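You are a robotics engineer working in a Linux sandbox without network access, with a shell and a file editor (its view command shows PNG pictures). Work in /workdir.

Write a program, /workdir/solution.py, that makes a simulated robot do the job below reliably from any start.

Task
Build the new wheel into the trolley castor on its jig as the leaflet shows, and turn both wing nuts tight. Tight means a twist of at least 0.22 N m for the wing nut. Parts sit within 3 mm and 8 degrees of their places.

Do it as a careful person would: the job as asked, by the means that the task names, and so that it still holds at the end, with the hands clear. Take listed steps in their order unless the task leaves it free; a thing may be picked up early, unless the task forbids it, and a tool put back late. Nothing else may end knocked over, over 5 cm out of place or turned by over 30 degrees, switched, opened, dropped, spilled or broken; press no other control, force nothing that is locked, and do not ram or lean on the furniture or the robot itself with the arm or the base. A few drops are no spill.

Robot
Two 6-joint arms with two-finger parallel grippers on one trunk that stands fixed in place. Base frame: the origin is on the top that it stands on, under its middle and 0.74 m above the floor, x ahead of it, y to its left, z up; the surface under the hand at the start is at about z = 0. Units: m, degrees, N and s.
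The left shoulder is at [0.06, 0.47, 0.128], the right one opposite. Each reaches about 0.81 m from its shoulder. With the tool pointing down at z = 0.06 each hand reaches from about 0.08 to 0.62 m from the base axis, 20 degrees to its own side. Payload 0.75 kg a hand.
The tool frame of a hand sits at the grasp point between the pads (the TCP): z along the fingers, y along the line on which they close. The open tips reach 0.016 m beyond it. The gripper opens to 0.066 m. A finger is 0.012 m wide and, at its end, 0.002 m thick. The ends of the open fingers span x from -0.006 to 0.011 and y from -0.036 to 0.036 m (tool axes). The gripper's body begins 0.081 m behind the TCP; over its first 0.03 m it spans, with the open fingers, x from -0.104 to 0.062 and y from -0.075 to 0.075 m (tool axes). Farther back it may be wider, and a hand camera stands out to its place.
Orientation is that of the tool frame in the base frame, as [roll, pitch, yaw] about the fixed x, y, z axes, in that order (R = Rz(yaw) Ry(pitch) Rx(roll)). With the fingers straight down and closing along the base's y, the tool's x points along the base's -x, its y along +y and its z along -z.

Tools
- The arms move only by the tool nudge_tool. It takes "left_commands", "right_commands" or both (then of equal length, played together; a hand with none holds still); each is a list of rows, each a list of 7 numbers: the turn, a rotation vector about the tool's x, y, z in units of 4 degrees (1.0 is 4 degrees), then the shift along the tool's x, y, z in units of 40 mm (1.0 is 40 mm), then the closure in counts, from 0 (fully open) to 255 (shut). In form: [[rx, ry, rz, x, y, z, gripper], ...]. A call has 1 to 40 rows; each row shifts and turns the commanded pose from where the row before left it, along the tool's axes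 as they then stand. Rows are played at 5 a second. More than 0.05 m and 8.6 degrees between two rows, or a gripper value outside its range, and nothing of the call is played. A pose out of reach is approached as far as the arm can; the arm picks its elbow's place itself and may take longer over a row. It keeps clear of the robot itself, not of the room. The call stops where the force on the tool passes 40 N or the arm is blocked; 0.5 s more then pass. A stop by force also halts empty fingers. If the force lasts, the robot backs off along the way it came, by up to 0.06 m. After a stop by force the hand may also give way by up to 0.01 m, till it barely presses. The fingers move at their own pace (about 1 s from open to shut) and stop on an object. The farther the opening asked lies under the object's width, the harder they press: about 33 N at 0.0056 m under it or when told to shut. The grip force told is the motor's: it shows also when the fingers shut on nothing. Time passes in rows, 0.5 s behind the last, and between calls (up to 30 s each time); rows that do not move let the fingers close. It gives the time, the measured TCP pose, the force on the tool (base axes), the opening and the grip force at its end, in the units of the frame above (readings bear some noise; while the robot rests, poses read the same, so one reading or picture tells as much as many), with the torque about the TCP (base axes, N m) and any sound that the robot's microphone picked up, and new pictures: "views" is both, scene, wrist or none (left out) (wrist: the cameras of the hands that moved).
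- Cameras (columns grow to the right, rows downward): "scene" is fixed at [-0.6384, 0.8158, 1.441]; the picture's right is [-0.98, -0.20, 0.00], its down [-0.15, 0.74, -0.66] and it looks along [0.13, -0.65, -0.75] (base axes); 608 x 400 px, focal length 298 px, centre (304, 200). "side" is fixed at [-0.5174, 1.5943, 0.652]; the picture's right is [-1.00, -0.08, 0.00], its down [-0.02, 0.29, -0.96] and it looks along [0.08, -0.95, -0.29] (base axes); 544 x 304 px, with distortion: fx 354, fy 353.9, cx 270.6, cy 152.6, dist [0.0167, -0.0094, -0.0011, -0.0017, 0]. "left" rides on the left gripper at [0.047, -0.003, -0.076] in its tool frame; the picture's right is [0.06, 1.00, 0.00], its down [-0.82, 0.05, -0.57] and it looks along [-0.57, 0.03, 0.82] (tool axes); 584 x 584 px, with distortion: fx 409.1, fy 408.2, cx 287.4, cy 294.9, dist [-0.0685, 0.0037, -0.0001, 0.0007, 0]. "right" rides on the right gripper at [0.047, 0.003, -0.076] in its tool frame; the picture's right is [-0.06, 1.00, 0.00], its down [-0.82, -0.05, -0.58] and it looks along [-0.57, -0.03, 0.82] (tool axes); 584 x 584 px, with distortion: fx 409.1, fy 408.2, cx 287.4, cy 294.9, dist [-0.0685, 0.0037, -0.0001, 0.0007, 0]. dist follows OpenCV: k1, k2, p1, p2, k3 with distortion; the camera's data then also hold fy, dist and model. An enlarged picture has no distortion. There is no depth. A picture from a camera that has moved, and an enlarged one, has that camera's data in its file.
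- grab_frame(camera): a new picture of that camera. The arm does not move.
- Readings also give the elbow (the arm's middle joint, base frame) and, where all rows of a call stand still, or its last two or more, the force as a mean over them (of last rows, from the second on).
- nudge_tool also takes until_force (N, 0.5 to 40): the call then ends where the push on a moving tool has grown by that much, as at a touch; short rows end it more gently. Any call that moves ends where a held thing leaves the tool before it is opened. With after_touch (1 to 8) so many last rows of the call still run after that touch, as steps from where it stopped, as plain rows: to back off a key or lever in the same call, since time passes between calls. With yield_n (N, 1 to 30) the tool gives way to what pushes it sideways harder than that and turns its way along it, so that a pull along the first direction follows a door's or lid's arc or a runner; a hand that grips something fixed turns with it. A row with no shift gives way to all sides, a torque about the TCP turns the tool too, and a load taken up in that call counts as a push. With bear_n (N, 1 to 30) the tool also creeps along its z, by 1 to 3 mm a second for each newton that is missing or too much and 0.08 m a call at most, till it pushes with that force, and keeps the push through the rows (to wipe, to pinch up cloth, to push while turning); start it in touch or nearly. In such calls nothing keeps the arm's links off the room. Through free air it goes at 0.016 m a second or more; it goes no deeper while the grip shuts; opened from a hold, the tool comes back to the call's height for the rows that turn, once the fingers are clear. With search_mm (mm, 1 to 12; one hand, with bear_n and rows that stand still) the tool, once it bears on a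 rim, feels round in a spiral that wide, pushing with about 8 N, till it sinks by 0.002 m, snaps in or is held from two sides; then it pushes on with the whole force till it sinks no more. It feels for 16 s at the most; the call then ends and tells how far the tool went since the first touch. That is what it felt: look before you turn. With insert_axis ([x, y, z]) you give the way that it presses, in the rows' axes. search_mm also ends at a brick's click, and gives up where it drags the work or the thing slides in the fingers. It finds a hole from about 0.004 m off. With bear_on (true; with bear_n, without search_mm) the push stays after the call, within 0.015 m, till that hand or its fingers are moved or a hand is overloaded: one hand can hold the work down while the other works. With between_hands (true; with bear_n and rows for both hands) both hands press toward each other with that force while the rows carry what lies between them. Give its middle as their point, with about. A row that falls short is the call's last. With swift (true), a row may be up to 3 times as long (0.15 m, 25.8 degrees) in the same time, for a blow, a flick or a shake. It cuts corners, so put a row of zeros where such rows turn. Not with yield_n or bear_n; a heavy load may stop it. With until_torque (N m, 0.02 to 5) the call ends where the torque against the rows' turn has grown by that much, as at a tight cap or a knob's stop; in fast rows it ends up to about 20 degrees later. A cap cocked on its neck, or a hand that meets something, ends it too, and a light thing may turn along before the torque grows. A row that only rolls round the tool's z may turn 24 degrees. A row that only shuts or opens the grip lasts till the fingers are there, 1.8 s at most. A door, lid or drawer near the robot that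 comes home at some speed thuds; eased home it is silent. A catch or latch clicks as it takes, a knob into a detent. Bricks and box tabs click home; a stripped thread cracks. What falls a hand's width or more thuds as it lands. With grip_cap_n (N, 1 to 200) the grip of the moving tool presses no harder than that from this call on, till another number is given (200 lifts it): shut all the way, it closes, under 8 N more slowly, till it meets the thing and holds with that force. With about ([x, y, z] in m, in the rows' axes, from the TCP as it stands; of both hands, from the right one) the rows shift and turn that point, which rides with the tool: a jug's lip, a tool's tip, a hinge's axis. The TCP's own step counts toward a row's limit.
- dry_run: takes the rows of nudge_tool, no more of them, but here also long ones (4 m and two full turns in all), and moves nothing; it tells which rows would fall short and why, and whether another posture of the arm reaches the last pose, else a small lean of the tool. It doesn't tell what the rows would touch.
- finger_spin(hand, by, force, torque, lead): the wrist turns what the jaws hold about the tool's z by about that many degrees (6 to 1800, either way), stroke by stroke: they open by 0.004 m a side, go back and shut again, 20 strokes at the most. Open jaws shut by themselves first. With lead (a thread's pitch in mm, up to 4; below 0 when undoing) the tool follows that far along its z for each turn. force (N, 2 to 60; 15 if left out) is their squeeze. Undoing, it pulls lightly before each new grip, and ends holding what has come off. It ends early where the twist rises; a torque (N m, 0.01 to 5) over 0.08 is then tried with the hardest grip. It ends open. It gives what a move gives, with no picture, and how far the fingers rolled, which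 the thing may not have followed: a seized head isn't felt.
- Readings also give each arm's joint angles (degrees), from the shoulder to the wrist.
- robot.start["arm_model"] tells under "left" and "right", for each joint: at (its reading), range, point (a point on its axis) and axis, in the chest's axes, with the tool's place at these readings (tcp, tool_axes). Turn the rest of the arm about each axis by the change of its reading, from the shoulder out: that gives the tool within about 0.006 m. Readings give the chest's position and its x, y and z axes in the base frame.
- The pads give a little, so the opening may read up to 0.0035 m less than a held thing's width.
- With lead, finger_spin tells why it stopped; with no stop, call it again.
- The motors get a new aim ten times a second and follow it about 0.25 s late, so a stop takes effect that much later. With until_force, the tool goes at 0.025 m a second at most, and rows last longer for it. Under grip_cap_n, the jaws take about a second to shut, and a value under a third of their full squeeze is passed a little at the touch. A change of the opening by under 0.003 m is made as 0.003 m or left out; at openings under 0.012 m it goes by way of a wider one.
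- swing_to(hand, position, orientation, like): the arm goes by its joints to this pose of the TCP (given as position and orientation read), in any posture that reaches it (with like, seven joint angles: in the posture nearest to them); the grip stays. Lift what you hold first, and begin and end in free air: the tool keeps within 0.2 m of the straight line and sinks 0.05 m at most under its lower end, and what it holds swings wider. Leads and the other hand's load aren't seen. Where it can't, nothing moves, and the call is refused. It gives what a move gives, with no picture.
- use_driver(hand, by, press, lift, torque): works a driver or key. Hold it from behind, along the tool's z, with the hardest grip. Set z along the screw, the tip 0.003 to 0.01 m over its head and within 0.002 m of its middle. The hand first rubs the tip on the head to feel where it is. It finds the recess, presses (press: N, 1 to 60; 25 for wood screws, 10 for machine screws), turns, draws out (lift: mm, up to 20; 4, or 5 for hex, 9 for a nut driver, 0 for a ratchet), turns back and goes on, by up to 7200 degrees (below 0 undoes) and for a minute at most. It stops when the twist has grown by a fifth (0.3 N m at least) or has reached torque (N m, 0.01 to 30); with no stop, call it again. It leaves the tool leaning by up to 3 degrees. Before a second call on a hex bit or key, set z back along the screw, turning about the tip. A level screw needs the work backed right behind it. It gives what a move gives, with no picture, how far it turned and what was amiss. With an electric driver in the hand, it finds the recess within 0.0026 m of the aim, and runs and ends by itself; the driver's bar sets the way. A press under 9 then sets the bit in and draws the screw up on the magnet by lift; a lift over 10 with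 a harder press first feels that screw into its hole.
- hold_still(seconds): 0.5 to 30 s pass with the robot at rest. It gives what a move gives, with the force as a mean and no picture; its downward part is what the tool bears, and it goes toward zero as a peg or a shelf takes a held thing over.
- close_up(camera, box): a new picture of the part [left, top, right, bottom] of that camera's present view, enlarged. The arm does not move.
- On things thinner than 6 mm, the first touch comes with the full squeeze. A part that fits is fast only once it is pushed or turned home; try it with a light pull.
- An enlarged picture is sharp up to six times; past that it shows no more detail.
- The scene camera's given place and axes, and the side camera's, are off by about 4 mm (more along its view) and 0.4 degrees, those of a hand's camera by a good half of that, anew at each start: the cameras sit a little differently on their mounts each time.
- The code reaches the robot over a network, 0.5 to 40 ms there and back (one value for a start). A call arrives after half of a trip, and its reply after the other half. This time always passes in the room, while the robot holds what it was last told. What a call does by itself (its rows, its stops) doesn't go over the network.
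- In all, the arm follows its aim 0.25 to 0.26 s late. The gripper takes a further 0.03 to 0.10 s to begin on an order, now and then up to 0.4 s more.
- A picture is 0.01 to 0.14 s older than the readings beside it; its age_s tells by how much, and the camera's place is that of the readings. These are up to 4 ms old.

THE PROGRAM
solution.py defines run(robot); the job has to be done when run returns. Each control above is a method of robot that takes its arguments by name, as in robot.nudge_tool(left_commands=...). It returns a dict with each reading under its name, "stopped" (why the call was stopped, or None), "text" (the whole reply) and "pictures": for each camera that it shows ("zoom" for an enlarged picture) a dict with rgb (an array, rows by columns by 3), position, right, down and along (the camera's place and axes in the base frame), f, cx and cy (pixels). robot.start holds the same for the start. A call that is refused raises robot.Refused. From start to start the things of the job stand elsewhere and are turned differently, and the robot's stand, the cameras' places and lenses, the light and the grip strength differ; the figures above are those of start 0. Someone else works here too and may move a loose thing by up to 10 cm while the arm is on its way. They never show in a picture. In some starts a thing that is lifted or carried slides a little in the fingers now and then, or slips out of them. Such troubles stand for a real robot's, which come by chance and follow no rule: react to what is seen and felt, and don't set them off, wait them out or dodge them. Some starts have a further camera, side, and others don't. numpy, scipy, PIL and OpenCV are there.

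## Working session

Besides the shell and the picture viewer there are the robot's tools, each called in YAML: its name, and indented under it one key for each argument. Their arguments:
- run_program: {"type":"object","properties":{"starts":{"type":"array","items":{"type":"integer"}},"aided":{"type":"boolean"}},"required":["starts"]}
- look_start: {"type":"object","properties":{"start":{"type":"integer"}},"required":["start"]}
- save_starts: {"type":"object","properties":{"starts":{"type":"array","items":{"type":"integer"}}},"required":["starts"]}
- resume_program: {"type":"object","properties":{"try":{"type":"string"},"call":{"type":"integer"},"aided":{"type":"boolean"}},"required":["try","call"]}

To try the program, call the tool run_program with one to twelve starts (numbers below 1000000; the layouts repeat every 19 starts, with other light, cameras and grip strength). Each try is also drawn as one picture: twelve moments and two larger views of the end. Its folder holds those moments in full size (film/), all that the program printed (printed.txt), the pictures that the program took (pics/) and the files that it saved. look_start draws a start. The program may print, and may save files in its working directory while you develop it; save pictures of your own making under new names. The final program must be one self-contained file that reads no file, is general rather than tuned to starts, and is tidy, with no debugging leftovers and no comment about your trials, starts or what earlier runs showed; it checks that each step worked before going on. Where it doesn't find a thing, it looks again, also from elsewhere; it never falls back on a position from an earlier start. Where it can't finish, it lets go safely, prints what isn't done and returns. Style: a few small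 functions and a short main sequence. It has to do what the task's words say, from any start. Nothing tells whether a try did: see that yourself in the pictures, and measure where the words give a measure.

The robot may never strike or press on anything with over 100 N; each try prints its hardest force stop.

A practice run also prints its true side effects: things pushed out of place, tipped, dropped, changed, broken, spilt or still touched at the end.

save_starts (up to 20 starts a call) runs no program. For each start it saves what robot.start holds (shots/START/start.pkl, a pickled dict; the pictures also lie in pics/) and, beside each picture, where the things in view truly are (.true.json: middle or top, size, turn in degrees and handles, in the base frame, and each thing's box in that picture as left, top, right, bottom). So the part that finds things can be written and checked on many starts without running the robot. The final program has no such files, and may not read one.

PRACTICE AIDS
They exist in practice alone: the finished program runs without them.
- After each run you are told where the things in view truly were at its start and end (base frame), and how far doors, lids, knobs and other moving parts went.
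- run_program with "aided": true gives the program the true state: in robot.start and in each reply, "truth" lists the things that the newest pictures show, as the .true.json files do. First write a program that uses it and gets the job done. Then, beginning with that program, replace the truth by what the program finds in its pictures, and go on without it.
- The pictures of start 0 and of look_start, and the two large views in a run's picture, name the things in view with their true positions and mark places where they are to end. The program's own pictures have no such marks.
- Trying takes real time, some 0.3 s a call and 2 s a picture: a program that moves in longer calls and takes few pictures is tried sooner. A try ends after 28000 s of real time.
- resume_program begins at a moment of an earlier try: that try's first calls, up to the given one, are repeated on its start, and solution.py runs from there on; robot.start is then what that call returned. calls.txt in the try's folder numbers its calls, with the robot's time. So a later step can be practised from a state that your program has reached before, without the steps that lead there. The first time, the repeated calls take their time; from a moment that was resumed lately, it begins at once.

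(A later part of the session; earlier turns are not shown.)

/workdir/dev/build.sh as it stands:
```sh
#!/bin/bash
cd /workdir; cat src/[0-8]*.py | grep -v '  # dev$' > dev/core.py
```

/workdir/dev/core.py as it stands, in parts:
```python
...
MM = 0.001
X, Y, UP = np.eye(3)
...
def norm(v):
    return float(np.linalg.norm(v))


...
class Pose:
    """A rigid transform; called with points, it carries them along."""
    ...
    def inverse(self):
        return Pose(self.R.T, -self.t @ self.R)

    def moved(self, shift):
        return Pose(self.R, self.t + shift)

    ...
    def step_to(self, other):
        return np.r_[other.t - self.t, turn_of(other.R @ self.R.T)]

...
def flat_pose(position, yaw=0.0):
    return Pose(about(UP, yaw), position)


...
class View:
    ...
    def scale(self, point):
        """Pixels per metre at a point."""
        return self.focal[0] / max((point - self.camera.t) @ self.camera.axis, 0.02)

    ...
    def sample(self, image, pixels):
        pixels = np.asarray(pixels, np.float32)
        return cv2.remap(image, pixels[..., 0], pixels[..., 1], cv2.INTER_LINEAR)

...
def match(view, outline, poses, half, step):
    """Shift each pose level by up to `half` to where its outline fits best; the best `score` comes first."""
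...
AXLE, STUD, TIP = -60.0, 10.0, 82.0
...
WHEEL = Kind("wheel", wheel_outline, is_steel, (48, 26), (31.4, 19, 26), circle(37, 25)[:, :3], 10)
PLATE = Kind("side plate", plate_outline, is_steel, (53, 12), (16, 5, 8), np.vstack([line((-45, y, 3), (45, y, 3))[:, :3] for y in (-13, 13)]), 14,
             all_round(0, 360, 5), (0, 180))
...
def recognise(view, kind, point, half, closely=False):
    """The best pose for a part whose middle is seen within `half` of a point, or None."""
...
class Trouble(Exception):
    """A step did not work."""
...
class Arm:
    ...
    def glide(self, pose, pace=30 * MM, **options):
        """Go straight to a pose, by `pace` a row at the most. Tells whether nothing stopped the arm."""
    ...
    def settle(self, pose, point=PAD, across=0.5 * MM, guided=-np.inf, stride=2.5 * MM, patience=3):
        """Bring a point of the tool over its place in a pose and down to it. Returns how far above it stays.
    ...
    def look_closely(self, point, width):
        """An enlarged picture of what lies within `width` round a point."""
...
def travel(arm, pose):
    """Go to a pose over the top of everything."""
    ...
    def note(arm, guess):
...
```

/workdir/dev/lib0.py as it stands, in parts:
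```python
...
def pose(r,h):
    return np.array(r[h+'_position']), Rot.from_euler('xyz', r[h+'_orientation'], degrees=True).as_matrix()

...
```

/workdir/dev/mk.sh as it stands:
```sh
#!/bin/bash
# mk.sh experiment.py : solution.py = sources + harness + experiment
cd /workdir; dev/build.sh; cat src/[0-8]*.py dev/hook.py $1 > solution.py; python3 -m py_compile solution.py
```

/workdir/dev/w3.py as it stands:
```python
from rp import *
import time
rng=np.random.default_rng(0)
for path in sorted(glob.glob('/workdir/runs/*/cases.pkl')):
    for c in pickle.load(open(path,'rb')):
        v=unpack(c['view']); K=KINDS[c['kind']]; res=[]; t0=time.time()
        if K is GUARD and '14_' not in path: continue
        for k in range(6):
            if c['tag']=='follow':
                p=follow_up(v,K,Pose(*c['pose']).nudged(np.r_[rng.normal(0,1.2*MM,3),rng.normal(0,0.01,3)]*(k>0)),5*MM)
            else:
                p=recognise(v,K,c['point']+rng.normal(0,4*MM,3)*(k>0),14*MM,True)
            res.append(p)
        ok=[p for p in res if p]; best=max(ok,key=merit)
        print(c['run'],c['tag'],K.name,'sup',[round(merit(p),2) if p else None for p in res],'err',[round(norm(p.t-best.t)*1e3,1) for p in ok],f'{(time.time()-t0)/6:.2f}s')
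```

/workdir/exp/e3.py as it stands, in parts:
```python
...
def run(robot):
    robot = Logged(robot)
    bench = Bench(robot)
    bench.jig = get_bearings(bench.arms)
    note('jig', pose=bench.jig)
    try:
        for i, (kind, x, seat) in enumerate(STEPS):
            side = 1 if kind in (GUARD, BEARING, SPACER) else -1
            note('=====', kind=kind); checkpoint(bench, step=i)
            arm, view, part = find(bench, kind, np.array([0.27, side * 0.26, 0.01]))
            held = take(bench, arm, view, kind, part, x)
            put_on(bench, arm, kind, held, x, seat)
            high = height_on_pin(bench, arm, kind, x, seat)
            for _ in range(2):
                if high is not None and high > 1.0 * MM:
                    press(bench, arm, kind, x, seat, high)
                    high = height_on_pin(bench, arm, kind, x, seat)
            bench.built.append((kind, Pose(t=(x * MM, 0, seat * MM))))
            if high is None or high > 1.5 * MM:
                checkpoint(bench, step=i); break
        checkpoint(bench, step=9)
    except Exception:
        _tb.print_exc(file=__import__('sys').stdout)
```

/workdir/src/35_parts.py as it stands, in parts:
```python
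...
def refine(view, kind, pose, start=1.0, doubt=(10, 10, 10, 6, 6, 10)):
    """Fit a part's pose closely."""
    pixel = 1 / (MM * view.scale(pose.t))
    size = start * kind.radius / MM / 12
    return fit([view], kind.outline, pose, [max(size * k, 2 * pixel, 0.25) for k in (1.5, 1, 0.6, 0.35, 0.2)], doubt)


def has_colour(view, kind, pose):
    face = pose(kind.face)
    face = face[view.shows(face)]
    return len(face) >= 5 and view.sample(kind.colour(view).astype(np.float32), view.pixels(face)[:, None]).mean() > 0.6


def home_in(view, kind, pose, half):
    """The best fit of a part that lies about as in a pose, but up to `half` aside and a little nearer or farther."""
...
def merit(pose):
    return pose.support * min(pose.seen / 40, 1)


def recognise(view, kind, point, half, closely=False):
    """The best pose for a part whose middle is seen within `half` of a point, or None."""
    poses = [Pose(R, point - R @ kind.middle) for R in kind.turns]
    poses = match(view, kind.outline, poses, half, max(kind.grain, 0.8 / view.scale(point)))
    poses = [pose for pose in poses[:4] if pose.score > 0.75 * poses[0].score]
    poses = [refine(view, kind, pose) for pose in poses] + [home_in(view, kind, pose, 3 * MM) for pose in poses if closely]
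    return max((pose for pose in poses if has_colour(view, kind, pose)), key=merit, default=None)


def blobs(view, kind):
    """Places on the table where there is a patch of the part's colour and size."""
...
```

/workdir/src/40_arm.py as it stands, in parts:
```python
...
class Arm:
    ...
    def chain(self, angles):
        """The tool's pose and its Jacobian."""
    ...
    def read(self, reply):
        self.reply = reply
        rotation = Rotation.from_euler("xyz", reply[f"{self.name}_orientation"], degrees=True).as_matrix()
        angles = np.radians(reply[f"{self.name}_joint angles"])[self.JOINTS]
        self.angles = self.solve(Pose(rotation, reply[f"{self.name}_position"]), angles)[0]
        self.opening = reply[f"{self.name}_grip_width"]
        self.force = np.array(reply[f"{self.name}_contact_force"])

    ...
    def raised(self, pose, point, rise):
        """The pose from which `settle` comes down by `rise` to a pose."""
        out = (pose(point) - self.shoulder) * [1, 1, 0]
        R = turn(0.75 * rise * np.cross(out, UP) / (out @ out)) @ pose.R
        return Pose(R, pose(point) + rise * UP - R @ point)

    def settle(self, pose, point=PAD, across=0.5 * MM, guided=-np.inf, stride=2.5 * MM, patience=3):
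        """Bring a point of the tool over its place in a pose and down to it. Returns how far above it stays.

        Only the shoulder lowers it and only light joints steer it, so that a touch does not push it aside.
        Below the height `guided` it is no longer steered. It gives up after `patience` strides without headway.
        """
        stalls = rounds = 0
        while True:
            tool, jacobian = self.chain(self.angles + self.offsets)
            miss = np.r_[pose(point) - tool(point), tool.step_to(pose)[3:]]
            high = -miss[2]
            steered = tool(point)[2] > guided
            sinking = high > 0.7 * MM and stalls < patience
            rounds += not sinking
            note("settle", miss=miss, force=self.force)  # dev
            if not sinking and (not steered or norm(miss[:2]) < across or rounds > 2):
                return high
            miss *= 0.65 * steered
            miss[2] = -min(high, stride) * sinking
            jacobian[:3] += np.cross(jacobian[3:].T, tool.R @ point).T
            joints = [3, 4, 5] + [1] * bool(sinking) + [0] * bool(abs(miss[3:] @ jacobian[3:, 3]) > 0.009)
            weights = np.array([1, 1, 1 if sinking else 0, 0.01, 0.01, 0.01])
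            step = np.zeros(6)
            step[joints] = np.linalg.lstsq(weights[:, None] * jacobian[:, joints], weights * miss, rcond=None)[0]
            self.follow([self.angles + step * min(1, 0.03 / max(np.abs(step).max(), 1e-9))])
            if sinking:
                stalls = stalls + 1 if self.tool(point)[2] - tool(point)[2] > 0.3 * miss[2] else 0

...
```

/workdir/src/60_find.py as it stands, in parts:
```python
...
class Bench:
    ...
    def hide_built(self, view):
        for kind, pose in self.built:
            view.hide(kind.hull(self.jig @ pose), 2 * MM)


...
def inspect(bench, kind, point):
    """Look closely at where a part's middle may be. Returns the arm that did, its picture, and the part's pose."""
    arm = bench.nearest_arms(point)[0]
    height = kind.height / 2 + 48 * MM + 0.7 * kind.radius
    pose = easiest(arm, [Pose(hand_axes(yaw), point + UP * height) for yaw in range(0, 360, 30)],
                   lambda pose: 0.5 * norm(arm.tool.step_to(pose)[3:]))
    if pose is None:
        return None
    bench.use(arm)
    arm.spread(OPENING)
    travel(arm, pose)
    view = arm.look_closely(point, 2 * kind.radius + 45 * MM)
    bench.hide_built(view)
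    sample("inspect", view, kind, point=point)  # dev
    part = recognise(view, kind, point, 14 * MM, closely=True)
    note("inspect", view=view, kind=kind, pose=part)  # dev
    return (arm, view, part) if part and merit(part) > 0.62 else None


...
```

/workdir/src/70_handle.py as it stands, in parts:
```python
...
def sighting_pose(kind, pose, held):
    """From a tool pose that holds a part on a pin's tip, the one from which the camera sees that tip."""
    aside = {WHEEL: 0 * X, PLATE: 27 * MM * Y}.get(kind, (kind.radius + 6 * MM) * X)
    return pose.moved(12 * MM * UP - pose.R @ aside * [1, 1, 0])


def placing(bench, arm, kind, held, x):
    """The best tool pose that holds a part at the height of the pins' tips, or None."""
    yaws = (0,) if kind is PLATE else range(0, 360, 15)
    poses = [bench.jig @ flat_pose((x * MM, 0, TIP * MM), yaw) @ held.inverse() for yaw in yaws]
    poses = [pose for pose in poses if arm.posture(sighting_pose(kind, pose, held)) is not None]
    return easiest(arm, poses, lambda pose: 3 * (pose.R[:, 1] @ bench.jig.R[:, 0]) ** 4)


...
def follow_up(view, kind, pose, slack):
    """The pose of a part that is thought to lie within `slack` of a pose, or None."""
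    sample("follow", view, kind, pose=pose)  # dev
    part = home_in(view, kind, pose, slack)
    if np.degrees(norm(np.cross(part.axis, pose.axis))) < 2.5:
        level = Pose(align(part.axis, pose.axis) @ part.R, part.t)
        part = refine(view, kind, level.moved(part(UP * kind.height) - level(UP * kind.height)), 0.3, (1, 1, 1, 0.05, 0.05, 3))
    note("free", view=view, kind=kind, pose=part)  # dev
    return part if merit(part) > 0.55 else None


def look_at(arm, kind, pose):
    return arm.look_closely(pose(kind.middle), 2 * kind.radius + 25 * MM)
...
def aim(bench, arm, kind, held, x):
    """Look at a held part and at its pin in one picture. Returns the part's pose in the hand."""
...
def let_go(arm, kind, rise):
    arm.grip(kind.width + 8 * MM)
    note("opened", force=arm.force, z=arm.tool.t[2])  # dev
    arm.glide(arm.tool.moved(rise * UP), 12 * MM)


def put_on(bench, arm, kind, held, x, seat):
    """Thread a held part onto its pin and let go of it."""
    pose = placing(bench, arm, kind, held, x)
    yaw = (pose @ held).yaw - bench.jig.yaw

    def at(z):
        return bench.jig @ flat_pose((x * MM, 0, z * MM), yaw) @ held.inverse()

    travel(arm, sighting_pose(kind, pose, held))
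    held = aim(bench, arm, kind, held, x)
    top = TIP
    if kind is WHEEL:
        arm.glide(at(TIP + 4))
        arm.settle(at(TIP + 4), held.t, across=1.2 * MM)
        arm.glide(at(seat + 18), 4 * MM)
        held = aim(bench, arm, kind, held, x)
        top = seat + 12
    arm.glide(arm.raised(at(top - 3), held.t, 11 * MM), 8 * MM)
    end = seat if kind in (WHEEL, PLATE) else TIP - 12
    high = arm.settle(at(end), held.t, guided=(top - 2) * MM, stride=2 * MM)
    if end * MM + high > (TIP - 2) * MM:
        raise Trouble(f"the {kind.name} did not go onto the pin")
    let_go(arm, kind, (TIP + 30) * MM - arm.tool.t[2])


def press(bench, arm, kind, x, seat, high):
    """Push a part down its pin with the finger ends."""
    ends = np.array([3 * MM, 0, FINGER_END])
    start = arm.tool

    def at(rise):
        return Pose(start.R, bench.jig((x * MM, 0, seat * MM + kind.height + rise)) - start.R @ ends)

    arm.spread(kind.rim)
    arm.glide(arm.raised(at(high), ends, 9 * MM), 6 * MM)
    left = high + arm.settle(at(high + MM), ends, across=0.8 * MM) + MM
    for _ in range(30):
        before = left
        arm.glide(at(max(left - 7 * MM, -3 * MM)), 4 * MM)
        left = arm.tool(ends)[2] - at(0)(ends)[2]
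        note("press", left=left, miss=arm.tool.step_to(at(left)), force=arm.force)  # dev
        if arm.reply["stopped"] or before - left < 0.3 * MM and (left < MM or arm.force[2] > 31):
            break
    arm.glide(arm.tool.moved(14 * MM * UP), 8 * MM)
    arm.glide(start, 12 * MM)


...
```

```bash
cd /workdir && python3 - <<'E'
import re
def sub(path, a, b):
    s=open(path).read(); assert s.count(a)==1,(path,a,s.count(a)); open(path,'w').write(s.replace(a,b))
sub('src/70_handle.py','''    part = home_in(view, kind, pose, slack)
    if np.degrees(norm(np.cross(part.axis, pose.axis))) < 2.5:
''','''    part = home_in(view, kind, pose, slack)
    good = merit(part) > 0.55
    if np.degrees(norm(np.cross(part.axis, pose.axis))) < 2.5:
''')
sub('src/70_handle.py','''    return part if merit(part) > 0.55 else None


def look_at''','''    return part if good else None


def look_at''')
sub('src/35_parts.py','''    poses = [Pose(R, point - R @ kind.middle) for R in kind.turns]
    poses = match(view, kind.outline, poses, half, max(kind.grain, 0.8 / view.scale(point)))
    poses = [pose for pose in poses[:4] if pose.score > 0.75 * poses[0].score]
    poses = [refine(view, kind, pose) for pose in poses] + [home_in(view, kind, pose, 3 * MM) for pose in poses if closely]
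    return max((pose for pose in poses if has_colour(view, kind, pose)), key=merit, default=None)
''','''    poses = [Pose(R, point - R @ kind.middle) for R in kind.turns]
    ranked = match(view, kind.outline, poses, half, max(kind.grain, 0.8 / view.scale(point)))
    ranked = [pose for pose in ranked[:4] if pose.score > 0.75 * ranked[0].score]
    fits = [refine(view, kind, pose) for pose in ranked]
    if closely:
        fits += [home_in(view, kind, pose, 3 * MM) for pose in ranked] + [home_in(view, kind, poses[0], half)]
    return max((pose for pose in fits if has_colour(view, kind, pose)), key=merit, default=None)
''')
sub('src/40_arm.py','''        Below the height `guided` it is no longer steered. It gives up after `patience` strides without headway.
        """
        stalls = rounds = 0
        while True:
            tool, jacobian = self.chain(self.angles + self.offsets)
            miss = np.r_[pose(point) - tool(point), tool.step_to(pose)[3:]]
            high = -miss[2]
            steered = tool(point)[2] > guided
            sinking = high > 0.7 * MM and stalls < patience
            rounds += not sinking
            note("settle", miss=miss, force=self.force)  # dev
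            if not sinking and (not steered or norm(miss[:2]) < across or rounds > 2):
                return high
            miss *= 0.65 * steered
''','''        It waits to be centred before it sinks to the height `guided`, and below that it is no longer steered.
        It gives up after `patience` strides without headway.
        """
        stalls = rounds = 0
        while True:
            tool, jacobian = self.chain(self.angles + self.offsets)
            miss = np.r_[pose(point) - tool(point), tool.step_to(pose)[3:]]
            high, aside, over = -miss[2], norm(miss[:2]), tool(point)[2] - guided
            steered = over > 0
            there = high < 0.7 * MM or stalls >= patience
            sinking = not there and not (steered and over < 9 * MM and aside > across + over / 20 and rounds < 6)
            rounds += not sinking
            note("settle", miss=miss, force=self.force)  # dev
            if there and (not steered or aside < across or rounds > 3):
                return high
            miss *= (0.65 if aside < MM else 0.85) * steered
''')
sub('src/70_handle.py','''arm.raised(at(top - 3), held.t, 11 * MM), 8 * MM)''','''arm.raised(at(top - 3), held.t, 14 * MM), 8 * MM)''')
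E
dev/build.sh && python3 dev/w3.py 2>&1 | cut -c1-200 | tail -30
```

```text
14:7 follow wheel sup [0.95, 0.95, 0.71, 0.96, 0.96, 0.97] err [0.4, 0.2, 0.8, 0.3, 0.2, 0.0] 0.10s
14:7 follow wheel sup [0.84, 0.83, 0.66, 0.74, 0.68, 0.83] err [0.0, 0.1, 0.4, 0.3, 0.5, 0.2] 0.10s
14:7 inspect bearing sup [1.0, 1.0, 1.0, 1.0, 1.0, 1.0] err [0.0, 0.0, 0.0, 0.0, 0.0, 0.0] 0.18s
14:7 follow bearing sup [1.0, 1.0, 1.0, 1.0, 1.0, 1.0] err [0.0, 0.2, 0.1, 0.1, 0.3, 0.1] 0.07s
14:7 follow bearing sup [1.0, 1.0, 1.0, 1.0, 1.0, 1.0] err [0.0, 0.6, 0.5, 0.3, 0.3, 0.2] 0.06s
14:7 inspect thread guard sup [0.81, 0.8, 0.81, 0.8, 0.81, 0.79] err [0.0, 0.0, 0.0, 0.0, 0.0, 0.0] 0.16s
14:7 follow thread guard sup [0.88, 0.75, 0.85, 0.85, 0.79, 0.86] err [0.0, 0.3, 0.1, 0.1, 0.1, 0.2] 0.07s
14:7 follow thread guard sup [0.78, 0.75, 0.82, 0.75, 0.8, 0.78] err [0.1, 0.4, 0.0, 0.3, 0.1, 0.2] 0.09s
14:7 inspect side plate sup [1.0, 1.0, 1.0, 1.0, 1.0, 1.0] err [0.0, 0.0, 0.0, 0.0, 0.0, 0.0] 0.78s
14:7 follow side plate sup [0.91, 0.86, 0.87, 0.79, 0.88, 0.89] err [0.0, 0.4, 0.3, 0.4, 0.3, 0.0] 0.10s
14:7 follow side plate sup [0.94, 0.91, 0.91, 0.54, 0.91, 0.9] err [0.0, 0.1, 0.1, 0.8, 0.2, 0.1] 0.09s
15:14 inspect bearing sup [1.0, 1.0, 1.0, 1.0, 1.0, 1.0] err [0.0, 0.0, 0.0, 0.0, 0.0, 0.0] 0.20s
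15:14 follow bearing sup [1.0, 1.0, 1.0, 1.0, 1.0, 1.0] err [0.0, 0.2, 0.2, 0.0, 0.1, 0.4] 0.07s
15:14 follow bearing sup [1.0, 1.0, 1.0, 1.0, 1.0, 1.0] err [0.0, 0.4, 0.4, 0.1, 0.4, 0.2] 0.07s
15:7 inspect bearing sup [1.0, 1.0, 1.0, 1.0, 1.0, 1.0] err [0.0, 0.0, 0.0, 0.0, 0.0, 0.0] 0.20s
15:7 follow bearing sup [1.0, 1.0, 1.0, 1.0, 1.0, 1.0] err [0.0, 0.4, 0.4, 0.2, 0.1, 0.2] 0.07s
15:7 follow bearing sup [1.0, 1.0, 1.0, 1.0, 0.99, 1.0] err [0.0, 0.1, 0.2, 0.3, 0.1, 0.2] 0.07s
15:8 inspect bearing sup [1.0, 1.0, 1.0, 1.0, 1.0, 1.0] err [0.0, 0.0, 0.0, 0.0, 0.0, 0.0] 0.20s
15:8 follow bearing sup [1.0, 1.0, 1.0, 1.0, 1.0, 1.0] err [0.0, 0.1, 0.1, 0.1, 0.2, 0.5] 0.07s
15:8 follow bearing sup [1.0, 1.0, 1.0, 1.0, 1.0, 0.99] err [0.0, 0.4, 0.2, 0.1, 0.4, 0.1] 0.07s
16:14 inspect bearing sup [1.0, 1.0, 1.0, 0.37, 1.0, 1.0] err [0.0, 0.0, 0.0, 17.5, 0.0, 0.0] 0.20s
16:14 follow bearing sup [1.0, 1.0, 1.0, 1.0, 1.0, 1.0] err [0.0, 0.3, 0.2, 0.1, 0.2, 0.4] 0.07s
16:14 follow bearing sup [1.0, 1.0, 1.0, 1.0, 1.0, 1.0] err [0.0, 0.5, 0.1, 0.0, 0.8, 0.1] 0.07s
16:7 inspect bearing sup [1.0, 1.0, 1.0, 1.0, 1.0, 1.0] err [0.0, 0.0, 0.0, 0.0, 0.0, 0.0] 0.20s
16:7 follow bearing sup [1.0, 1.0, 1.0, 1.0, 1.0, 1.0] err [0.0, 0.1, 0.1, 0.4, 0.2, 0.2] 0.07s
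16:7 follow bearing sup [1.0, 1.0, 1.0, 1.0, 1.0, 1.0] err [0.0, 0.1, 0.5, 0.3, 0.0, 0.2] 0.07s
16:8 inspect bearing sup [1.0, 1.0, 1.0, 1.0, 1.0, 1.0] err [0.0, 0.0, 0.0, 0.0, 0.0, 0.0] 0.19s
16:8 follow bearing sup [1.0, 1.0, 1.0, 1.0, 1.0, 1.0] err [0.0, 0.1, 0.3, 0.1, 0.0, 0.2] 0.07s
16:8 follow bearing sup [1.0, 1.0, 1.0, 1.0, 1.0, 1.0] err [0.0, 0.4, 0.1, 0.2, 0.1, 0.3] 0.07s
16:8 inspect brass spacer sup [0.94, 0.94, 0.94, 0.94, 0.55, 0.94] err [0.0, 0.0, 0.0, 0.0, 5.3, 0.0] 0.41s
```

```bash
cd /workdir && python3 - <<'E'
def sub(path, a, b):
    s=open(path).read(); assert s.count(a)==1,(path,a,s.count(a)); open(path,'w').write(s.replace(a,b))
sub('src/60_find.py','''    view = arm.look_closely(point, 2 * kind.radius + 45 * MM)
    bench.hide_built(view)
    sample("inspect", view, kind, point=point)  # dev
    part = recognise(view, kind, point, 14 * MM, closely=True)
    note("inspect", view=view, kind=kind, pose=part)  # dev
''','''    view = arm.look_closely(point, 2 * kind.radius + 55 * MM)
    bench.hide_built(view)
    sample("inspect", view, kind, point=point)  # dev
    part = recognise(view, kind, point, 18 * MM, closely=True)
    if part and merit(part) < 0.8:
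        part = max(part, recognise(view, kind, part(kind.middle), 8 * MM, closely=True) or part, key=merit)
    note("inspect", view=view, kind=kind, pose=part)  # dev
''')
s=open('src/70_handle.py').read()
a=s.index('def put_on('); b=s.index('def press(')
s=s[:a]+'''def thread(bench, arm, kind, held, x, end):
    """Bring a held part's bore over its pin and down it, to the height `end` if it slides freely.

    Returns the part's pose in the hand.
    """
    pose = placing(bench, arm, kind, held, x)
    yaw = (pose @ held).yaw - bench.jig.yaw

    def at(z):
        return bench.jig @ flat_pose((x * MM, 0, z * MM), yaw) @ held.inverse()

    for _ in range(4):
        travel(arm, sighting_pose(kind, at(TIP), held))
        held = aim(bench, arm, kind, held, x)
        top = TIP
        if kind is WHEEL:
            arm.glide(at(TIP + 6))
            arm.settle(at(TIP + 4), held.t, across=1.2 * MM)
            arm.glide(at(end + 22), 4 * MM)
            held = aim(bench, arm, kind, held, x)
            top = end + 12
        arm.glide(arm.raised(at(top - 3), held.t, 14 * MM), 8 * MM)
        high = arm.settle(at(end), held.t, guided=(top - 1.5) * MM, stride=2 * MM)
        if end + high / MM < top - 2.5:
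            return held
        arm.glide(arm.tool.moved(UP * (TIP + 12 - end) * MM - UP * high), 8 * MM)
    raise Trouble(f"the {kind.name} did not go onto its pin")


def put_on(bench, arm, kind, held, x, seat):
    """Put a held part onto its pin and let go of it."""
    thread(bench, arm, kind, held, x, seat if kind in (WHEEL, PLATE) else TIP - 12)
    let_go(arm, kind, (TIP + 30) * MM - arm.tool.t[2])


'''+s[b:]
open('src/70_handle.py','w').write(s)
sub('exp/e3.py','''                if high is not None and high > 1.0 * MM:
                    press(bench, arm, kind, x, seat, high)''','''                if high is None or high > 1.0 * MM:
                    press(bench, arm, kind, x, seat, (TIP - seat - 3) * MM if high is None else high)''')
E
dev/mk.sh exp/e3.py
```

```text
(no output)
```

run_program:
  starts: [7,8,14]
  aided: true

```text
start 7: the program ran to its end; ended at 457 s after 344 calls; force stops 0; side effects: none; picture: runs/017_start7/film.png
truly, at the start (base frame, m): castor fork middle [0.283, -0.022, 0.041], turned -5.0 degrees; thread guard middle [0.255, 0.337, 0.019], turned 87.0 degrees; thread guard middle [0.251, 0.247, 0.019], turned 87.0 degrees; ball bearing middle [0.346, 0.352, 0.02], turned 87.0 degrees; ball bearing middle [0.34, 0.222, 0.02], turned 87.0 degrees; brass spacer middle [0.378, 0.333, 0.014], turned -27.0 degrees; new trolley wheel middle [0.311, -0.177, 0.027], turned 87.0 degrees; fork side plate middle [0.3, -0.296, 0.026], turned -3.0 degrees; flat washer middle [0.223, -0.132, 0.017], turned 87.0 degrees; flat washer middle [0.22, -0.187, 0.017], turned 87.0 degrees; wing nut middle [0.163, -0.215, 0.01], turned -170.0 degrees; wing nut middle [0.138, -0.335, 0.01], turned -93.0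 degrees; wheel board middle [0.278, -0.23, 0.01], turned -93.0 degrees; castor leaflet middle [0.519, 0.055, 0.133], turned -92.0 degrees; hub parts board middle [0.298, 0.289, 0.01], turned -93.0 degrees; shelf divider middle [0.272, 0.182, -0.214], turned -93.0 degrees
truly, at the end (base frame, m): castor fork middle [0.283, -0.022, 0.041], turned -5.0 degrees; thread guard middle [0.224, -0.017, 0.027], turned 67.0 degrees; thread guard middle [0.223, -0.016, 0.059], turned 66.0 degrees; ball bearing middle [0.223, -0.016, 0.034], turned 158.0 degrees; ball bearing middle [0.223, -0.017, 0.053], turned -129.0 degrees; brass spacer middle [0.223, -0.016, 0.043], turned 36.0 degrees; new trolley wheel middle [0.223, -0.017, 0.043], turned -84.0 degrees; fork side plate middle [0.3, -0.297, 0.026], turned -2.0 degrees; flat washer middle [0.223, -0.132, 0.017], turned 87.0 degrees; flat washer middle [0.22, -0.187, 0.017], turned 87.0 degrees; wing nut middle [0.163, -0.215, 0.01], turned -170.0 degrees; wing nut middle [0.138, -0.335, 0.01], turned -93.0 degrees; wheel board middle [0.278, -0.23, 0.01], turned -93.0 degrees; hub parts board middle [0.298, 0.29, 0.01], turned -93.0 degrees; bottle tray middle [0.389, -0.221, -0.236], turned -93.0 degrees; castor leaflet middle [0.519, 0.055, 0.133], turned -92.0 degrees
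Traceback (most recent call last):
  File "solution.py", line 1315, in run
    put_on(bench, arm, kind, held, x, seat)
    ~~~~~~^^^^^^^^^^^^^^^^^^^^^^^^^^^^^^^^^
  File "solution.py", line 1166, in put_on
    thread(bench, arm, kind, held, x, seat if kind in (WHEEL, PLATE) else TIP - 12)
    ~~~~~~^^^^^^^^^^^^^^^^^^^^^^^^^^^^^^^^^^^^^^^^^^^^^^^^^^^^^^^^^^^^^^^^^^^^^^^^^
  File "solution.py", line 1147, in thread
    travel(arm, sighting_pose(kind, at(TIP), held))
    ~~~~~~^^^^^^^^^^^^^^^^^^^^^^^^^^^^^^^^^^^^^^^^^
  File "solution.py", line 780, in travel
    raise Trouble(f"the {arm.name} arm was stopped: {arm.reply['stopped']}")
<run_path>.Trouble: the right arm was stopped: stopped in row 3 (right hand): the held thing left the tool; the commanded pose is now the measured one

start 8: the program ran to its end; ended at 503 s after 407 calls; force stops 0; side effects: none; picture: runs/017_start8/film.png
truly, at the start (base frame, m): castor fork middle [0.227, 0.049, 0.041], turned -23.0 degrees; thread guard middle [0.18, 0.34, 0.019], turned 93.0 degrees; thread guard middle [0.185, 0.25, 0.019], turned 93.0 degrees; ball bearing middle [0.269, 0.365, 0.02], turned 93.0 degrees; ball bearing middle [0.276, 0.235, 0.02], turned 93.0 degrees; brass spacer middle [0.314, 0.26, 0.014], turned 134.0 degrees; new trolley wheel middle [0.29, -0.165, 0.027], turned 93.0 degrees; fork side plate middle [0.292, -0.285, 0.026], turned 3.0 degrees; wheel board middle [0.263, -0.221, 0.01], turned -87.0 degrees; castor leaflet middle [0.476, 0.055, 0.133], turned -86.0 degrees; hub parts board middle [0.228, 0.297, 0.01], turned -87.0 degrees
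truly, at the end (base frame, m): castor fork middle [0.227, 0.049, 0.041], turned -23.0 degrees; thread guard middle [0.172, 0.073, 0.059], turned 96.0 degrees; thread guard middle [0.172, 0.073, 0.027], turned 94.0 degrees; ball bearing middle [0.172, 0.072, 0.053], turned 142.0 degrees; ball bearing middle [0.172, 0.072, 0.034], turned 141.0 degrees; brass spacer middle [0.172, 0.072, 0.043], turned 177.0 degrees; new trolley wheel middle [0.173, 0.072, 0.043], turned 145.0 degrees; fork side plate middle [0.202, 0.059, 0.069], turned -23.0 degrees; flat washer middle [0.237, 0.045, 0.067], turned 179.0 degrees; flat washer middle [0.172, 0.072, 0.066], turned -145.0 degrees; hub parts board middle [0.228, 0.298, 0.01], turned -87.0 degrees; castor leaflet middle [0.505, 0.074, 0.133], turned -87.0 degrees; wheel board middle [0.263, -0.222, 0.01], turned -86.0 degrees; fittings rack middle [0.251, 0.154, -0.234], turned -87.0 degrees

start 14: the program ran to its end; ended at 569 s after 472 calls; force stops 1, the hardest at 44 N; side effects: none; picture: runs/017_start14/film.png
truly, at the start (base frame, m): castor fork middle [0.276, -0.023, 0.041], turned -153.0 degrees; thread guard middle [0.283, 0.301, 0.019], turned 84.0 degrees; thread guard middle [0.273, 0.211, 0.019], turned 84.0 degrees; ball bearing middle [0.375, 0.31, 0.02], turned 84.0 degrees; ball bearing middle [0.36, 0.181, 0.02], turned 84.0 degrees; brass spacer middle [0.326, 0.18, 0.014], turned -83.0 degrees; new trolley wheel middle [0.306, -0.215, 0.027], turned 84.0 degrees; fork side plate middle [0.287, -0.334, 0.026], turned -6.0 degrees; wing nut middle [0.159, -0.231, 0.01], turned -175.0 degrees; wing nut middle [0.134, -0.328, 0.01], turned 130.0 degrees; castor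 leaflet middle [0.516, -0.017, 0.133], turned -98.0 degrees; wheel board middle [0.27, -0.267, 0.01], turned -96.0 degrees; hub parts board middle [0.323, 0.251, 0.01], turned -96.0 degrees
truly, at the end (base frame, m): castor fork middle [0.276, -0.023, 0.041], turned -153.0 degrees; thread guard middle [0.33, 0.005, 0.059], turned -11.0 degrees; thread guard middle [0.329, 0.005, 0.027], turned 50.0 degrees; ball bearing middle [0.33, 0.005, 0.052], turned -9.0 degrees; brass spacer middle [0.33, 0.005, 0.043], turned -77.0 degrees; new trolley wheel middle [0.33, 0.004, 0.043], turned 80.0 degrees; fork side plate middle [0.3, -0.01, 0.068], turned -153.0 degrees; flat washer middle [0.268, -0.027, 0.067], turned 36.0 degrees; flat washer middle [0.329, 0.005, 0.066], turned -129.0 degrees; castor leaflet middle [0.532, -0.019, 0.133], turned -95.0 degrees; hub parts board middle [0.322, 0.251, 0.01], turned -96.0 degrees; wheel board middle [0.27, -0.267, 0.01], turned -96.0 degrees; small bathroom cleaner bottle middle [0.337, 0.445, -0.229], turned 174.0 degrees
```

```bash
cd /workdir && for r in 017_start7 017_start8 017_start14; do echo == $r; grep -v -e ' settle ' -e ' press ' -e checkpoint -e ' free ' -e ' again ' runs/$r/notes.txt | cut -c1-130 | awk '/side plate/{p=1} p'; done; grep checkpoint runs/017_start{8,14}/notes.txt | tail -20 | cut -c1-90
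```

```text
== 017_start7
[328 425s 543] ===== side plate 
[333 437s 556] inspect side plate n036 at=[306.0, -293.9, 20.8] tilt=0.3 sup=1.00/133
[342 453s 571] gripped   opening=15.1 force=33.0
[344 457s 575] STOPPED   why=stopped in row 3 (right hand): the held thing left the tool; the commanded pose is now the measured o
== 017_start8
[292 367s 480] ===== side plate 
[297 377s 490] inspect side plate n034 at=[293.8, -286.6, 19.6] tilt=0.4 sup=0.99/137
[304 383s 497] gripped   opening=15.2 force=31.3
[309 392s 508] held   shift=[-0.26, -0.09, -0.6, 0.0, -0.01, 0.22] support=0.96
[309 392s 509] tip  n037 shift=[-0.08, -0.24, 0.0] at=[174.6, 70.3, 82.0] tilt=0.0 sup=1.00/37
[324 405s 530] opened   force=[1.4, 0.7, 0.4] z=82.96
[327 407s 536] placed side plate n038 high=0.54 at=[206.1, 56.9, 62.5] tilt=1.5 sup=0.89/99
[327 407s 536] ===== washer 
[331 414s 543] inspect washer n039 at=[201.7, -187.6, 15.7] tilt=0.2 sup=1.00/79
[339 421s 550] gripped   opening=20.4 force=32.4
[344 432s 568] held   shift=[0.47, -0.04, -0.33, 0.0, 0.01, -0.22] support=0.85
[344 432s 568] tip  n042 shift=[0.44, 0.27, 0.0] at=[175.1, 70.6, 82.0] tilt=0.0 sup=0.84/31
[355 441s 591] opened   force=[-1.3, -7.2, -1.5] z=83.83
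[358 444s 598] placed washer n043 high=1.5 at=[174.6, 70.6, 66.5] tilt=1.4 sup=0.97/60
[367 452s 616] placed washer n044 high=-0.25 at=[174.1, 70.7, 64.8] tilt=1.6 sup=0.98/60
[367 452s 616] ===== washer 
[373 463s 630] inspect washer n045 at=[448.5, -80.1, 17.1] tilt=3.8 sup=0.33/26
[377 470s 637] inspect washer n046
[383 478s 646] inspect washer n047 at=[198.9, -132.5, 15.4] tilt=0.3 sup=1.00/79
[389 483s 651] gripped   opening=20.0 force=32.5
[394 492s 666] held   shift=[0.6, 0.0, -0.75, -0.0, -0.0, 0.06] support=0.9
[394 492s 666] tip  n050 shift=[-0.97, 0.49, -0.0] at=[238.5, 43.6, 82.0] tilt=0.0 sup=0.92/34
[404 500s 683] opened   force=[-0.5, -0.8, -0.5] z=81.88
[407 503s 686] placed washer n051 high=0.94 at=[239.2, 43.5, 65.9] tilt=1.4 sup=0.88/56
== 017_start14
[325 396s 496] ===== side plate 
[331 411s 510] inspect side plate n038 at=[294.3, -334.2, 20.0] tilt=0.2 sup=0.98/131
[344 429s 528] gripped   opening=15.2 force=31.3
[350 443s 546] held   shift=[2.45, -0.17, -0.29, -0.0, 0.01, 0.11] support=1.0
[350 443s 546] tip  n041 shift=[1.07, -0.76, -0.0] at=[272.2, -27.4, 82.0] tilt=0.0 sup=1.00/37
[362 454s 560] opened   force=[-4.3, -8.3, -1.2] z=81.95
[365 456s 563] placed side plate n042 high=-0.16 at=[302.7, -11.2, 61.8] tilt=1.0 sup=0.94/104
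[365 456s 563] ===== washer 
[369 463s 570] inspect washer n043 at=[219.1, -219.7, 15.5] tilt=0.5 sup=1.00/79
[378 470s 577] gripped   opening=20.8 force=30.8
[383 482s 597] held   shift=[0.08, -0.11, -0.3, -0.0, 0.0, 0.0] support=0.9
[383 482s 597] tip  n046 shift=[-0.32, 0.21, -0.0] at=[334.2, 4.6, 82.0] tilt=0.0 sup=1.00/37
[397 493s 619] opened   force=[-1.6, -3.2, 1.9] z=82.56
[400 495s 621] placed washer n047 high=1.04 at=[334.3, 4.7, 66.0] tilt=2.1 sup=0.99/66
[411 505s 639] placed washer n048 high=-0.94 at=[333.8, 4.9, 64.1] tilt=0.5 sup=1.00/63
[411 505s 639] ===== washer 
[415 510s 646] inspect washer n049 at=[444.9, -128.8, 2.8] tilt=4.5 sup=0.41/32
[423 526s 661] inspect washer n050 at=[225.1, -165.5, 15.7] tilt=0.3 sup=1.00/79
[430 532s 667] gripped   opening=20.6 force=30.9
[435 538s 678] held   shift=[0.13, -0.08, -0.49, -0.0, -0.0, -0.0] support=0.89
[435 538s 678] tip  n053 shift=[-0.22, -0.13, -0.0] at=[271.7, -27.4, 82.0] tilt=0.0 sup=1.00/37
[447 548s 702] opened   force=[-1.1, -0.4, 2.0] z=82.76
[450 550s 705] placed washer n054 high=2.19 at=[271.2, -27.5, 67.2] tilt=1.9 sup=0.99/68
[460 559s 723] placed washer n055 high=1.52 at=[271.4, -27.4, 66.5] tilt=2.1 sup=0.96/65
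[472 569s 744] placed washer n056 high=2.42 at=[272.0, -26.8, 67.4] tilt=3.5 sup=1.00/62
runs/017_start8/notes.txt:[72 124s 137] checkpoint   step=1
runs/017_start8/notes.txt:[125 179s 218] checkpoint   step=2
runs/017_start8/notes.txt:[158 216s 265] checkpoint   step=3
runs/017_start8/notes.txt:[198 262s 326] checkpoint   step=4
runs/017_start8/notes.txt:[258 332s 433] checkpoint   step=5
runs/017_start8/notes.txt:[292 367s 480] checkpoint   step=6
runs/017_start8/notes.txt:[327 407s 536] checkpoint   step=7
runs/017_start8/notes.txt:[367 452s 616] checkpoint   step=8
runs/017_start8/notes.txt:[407 503s 686] checkpoint   step=9
runs/017_start14/notes.txt:[40 90s 90] checkpoint   step=0
runs/017_start14/notes.txt:[70 124s 132] checkpoint   step=1
runs/017_start14/notes.txt:[155 200s 244] checkpoint   step=2
runs/017_start14/notes.txt:[191 235s 285] checkpoint   step=3
runs/017_start14/notes.txt:[238 291s 354] checkpoint   step=4
runs/017_start14/notes.txt:[297 362s 456] checkpoint   step=5
runs/017_start14/notes.txt:[325 396s 496] checkpoint   step=6
runs/017_start14/notes.txt:[365 456s 563] checkpoint   step=7
runs/017_start14/notes.txt:[411 505s 639] checkpoint   step=8
runs/017_start14/notes.txt:[472 569s 744] checkpoint   step=8
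runs/017_start14/notes.txt:[472 569s 744] checkpoint   step=9
```

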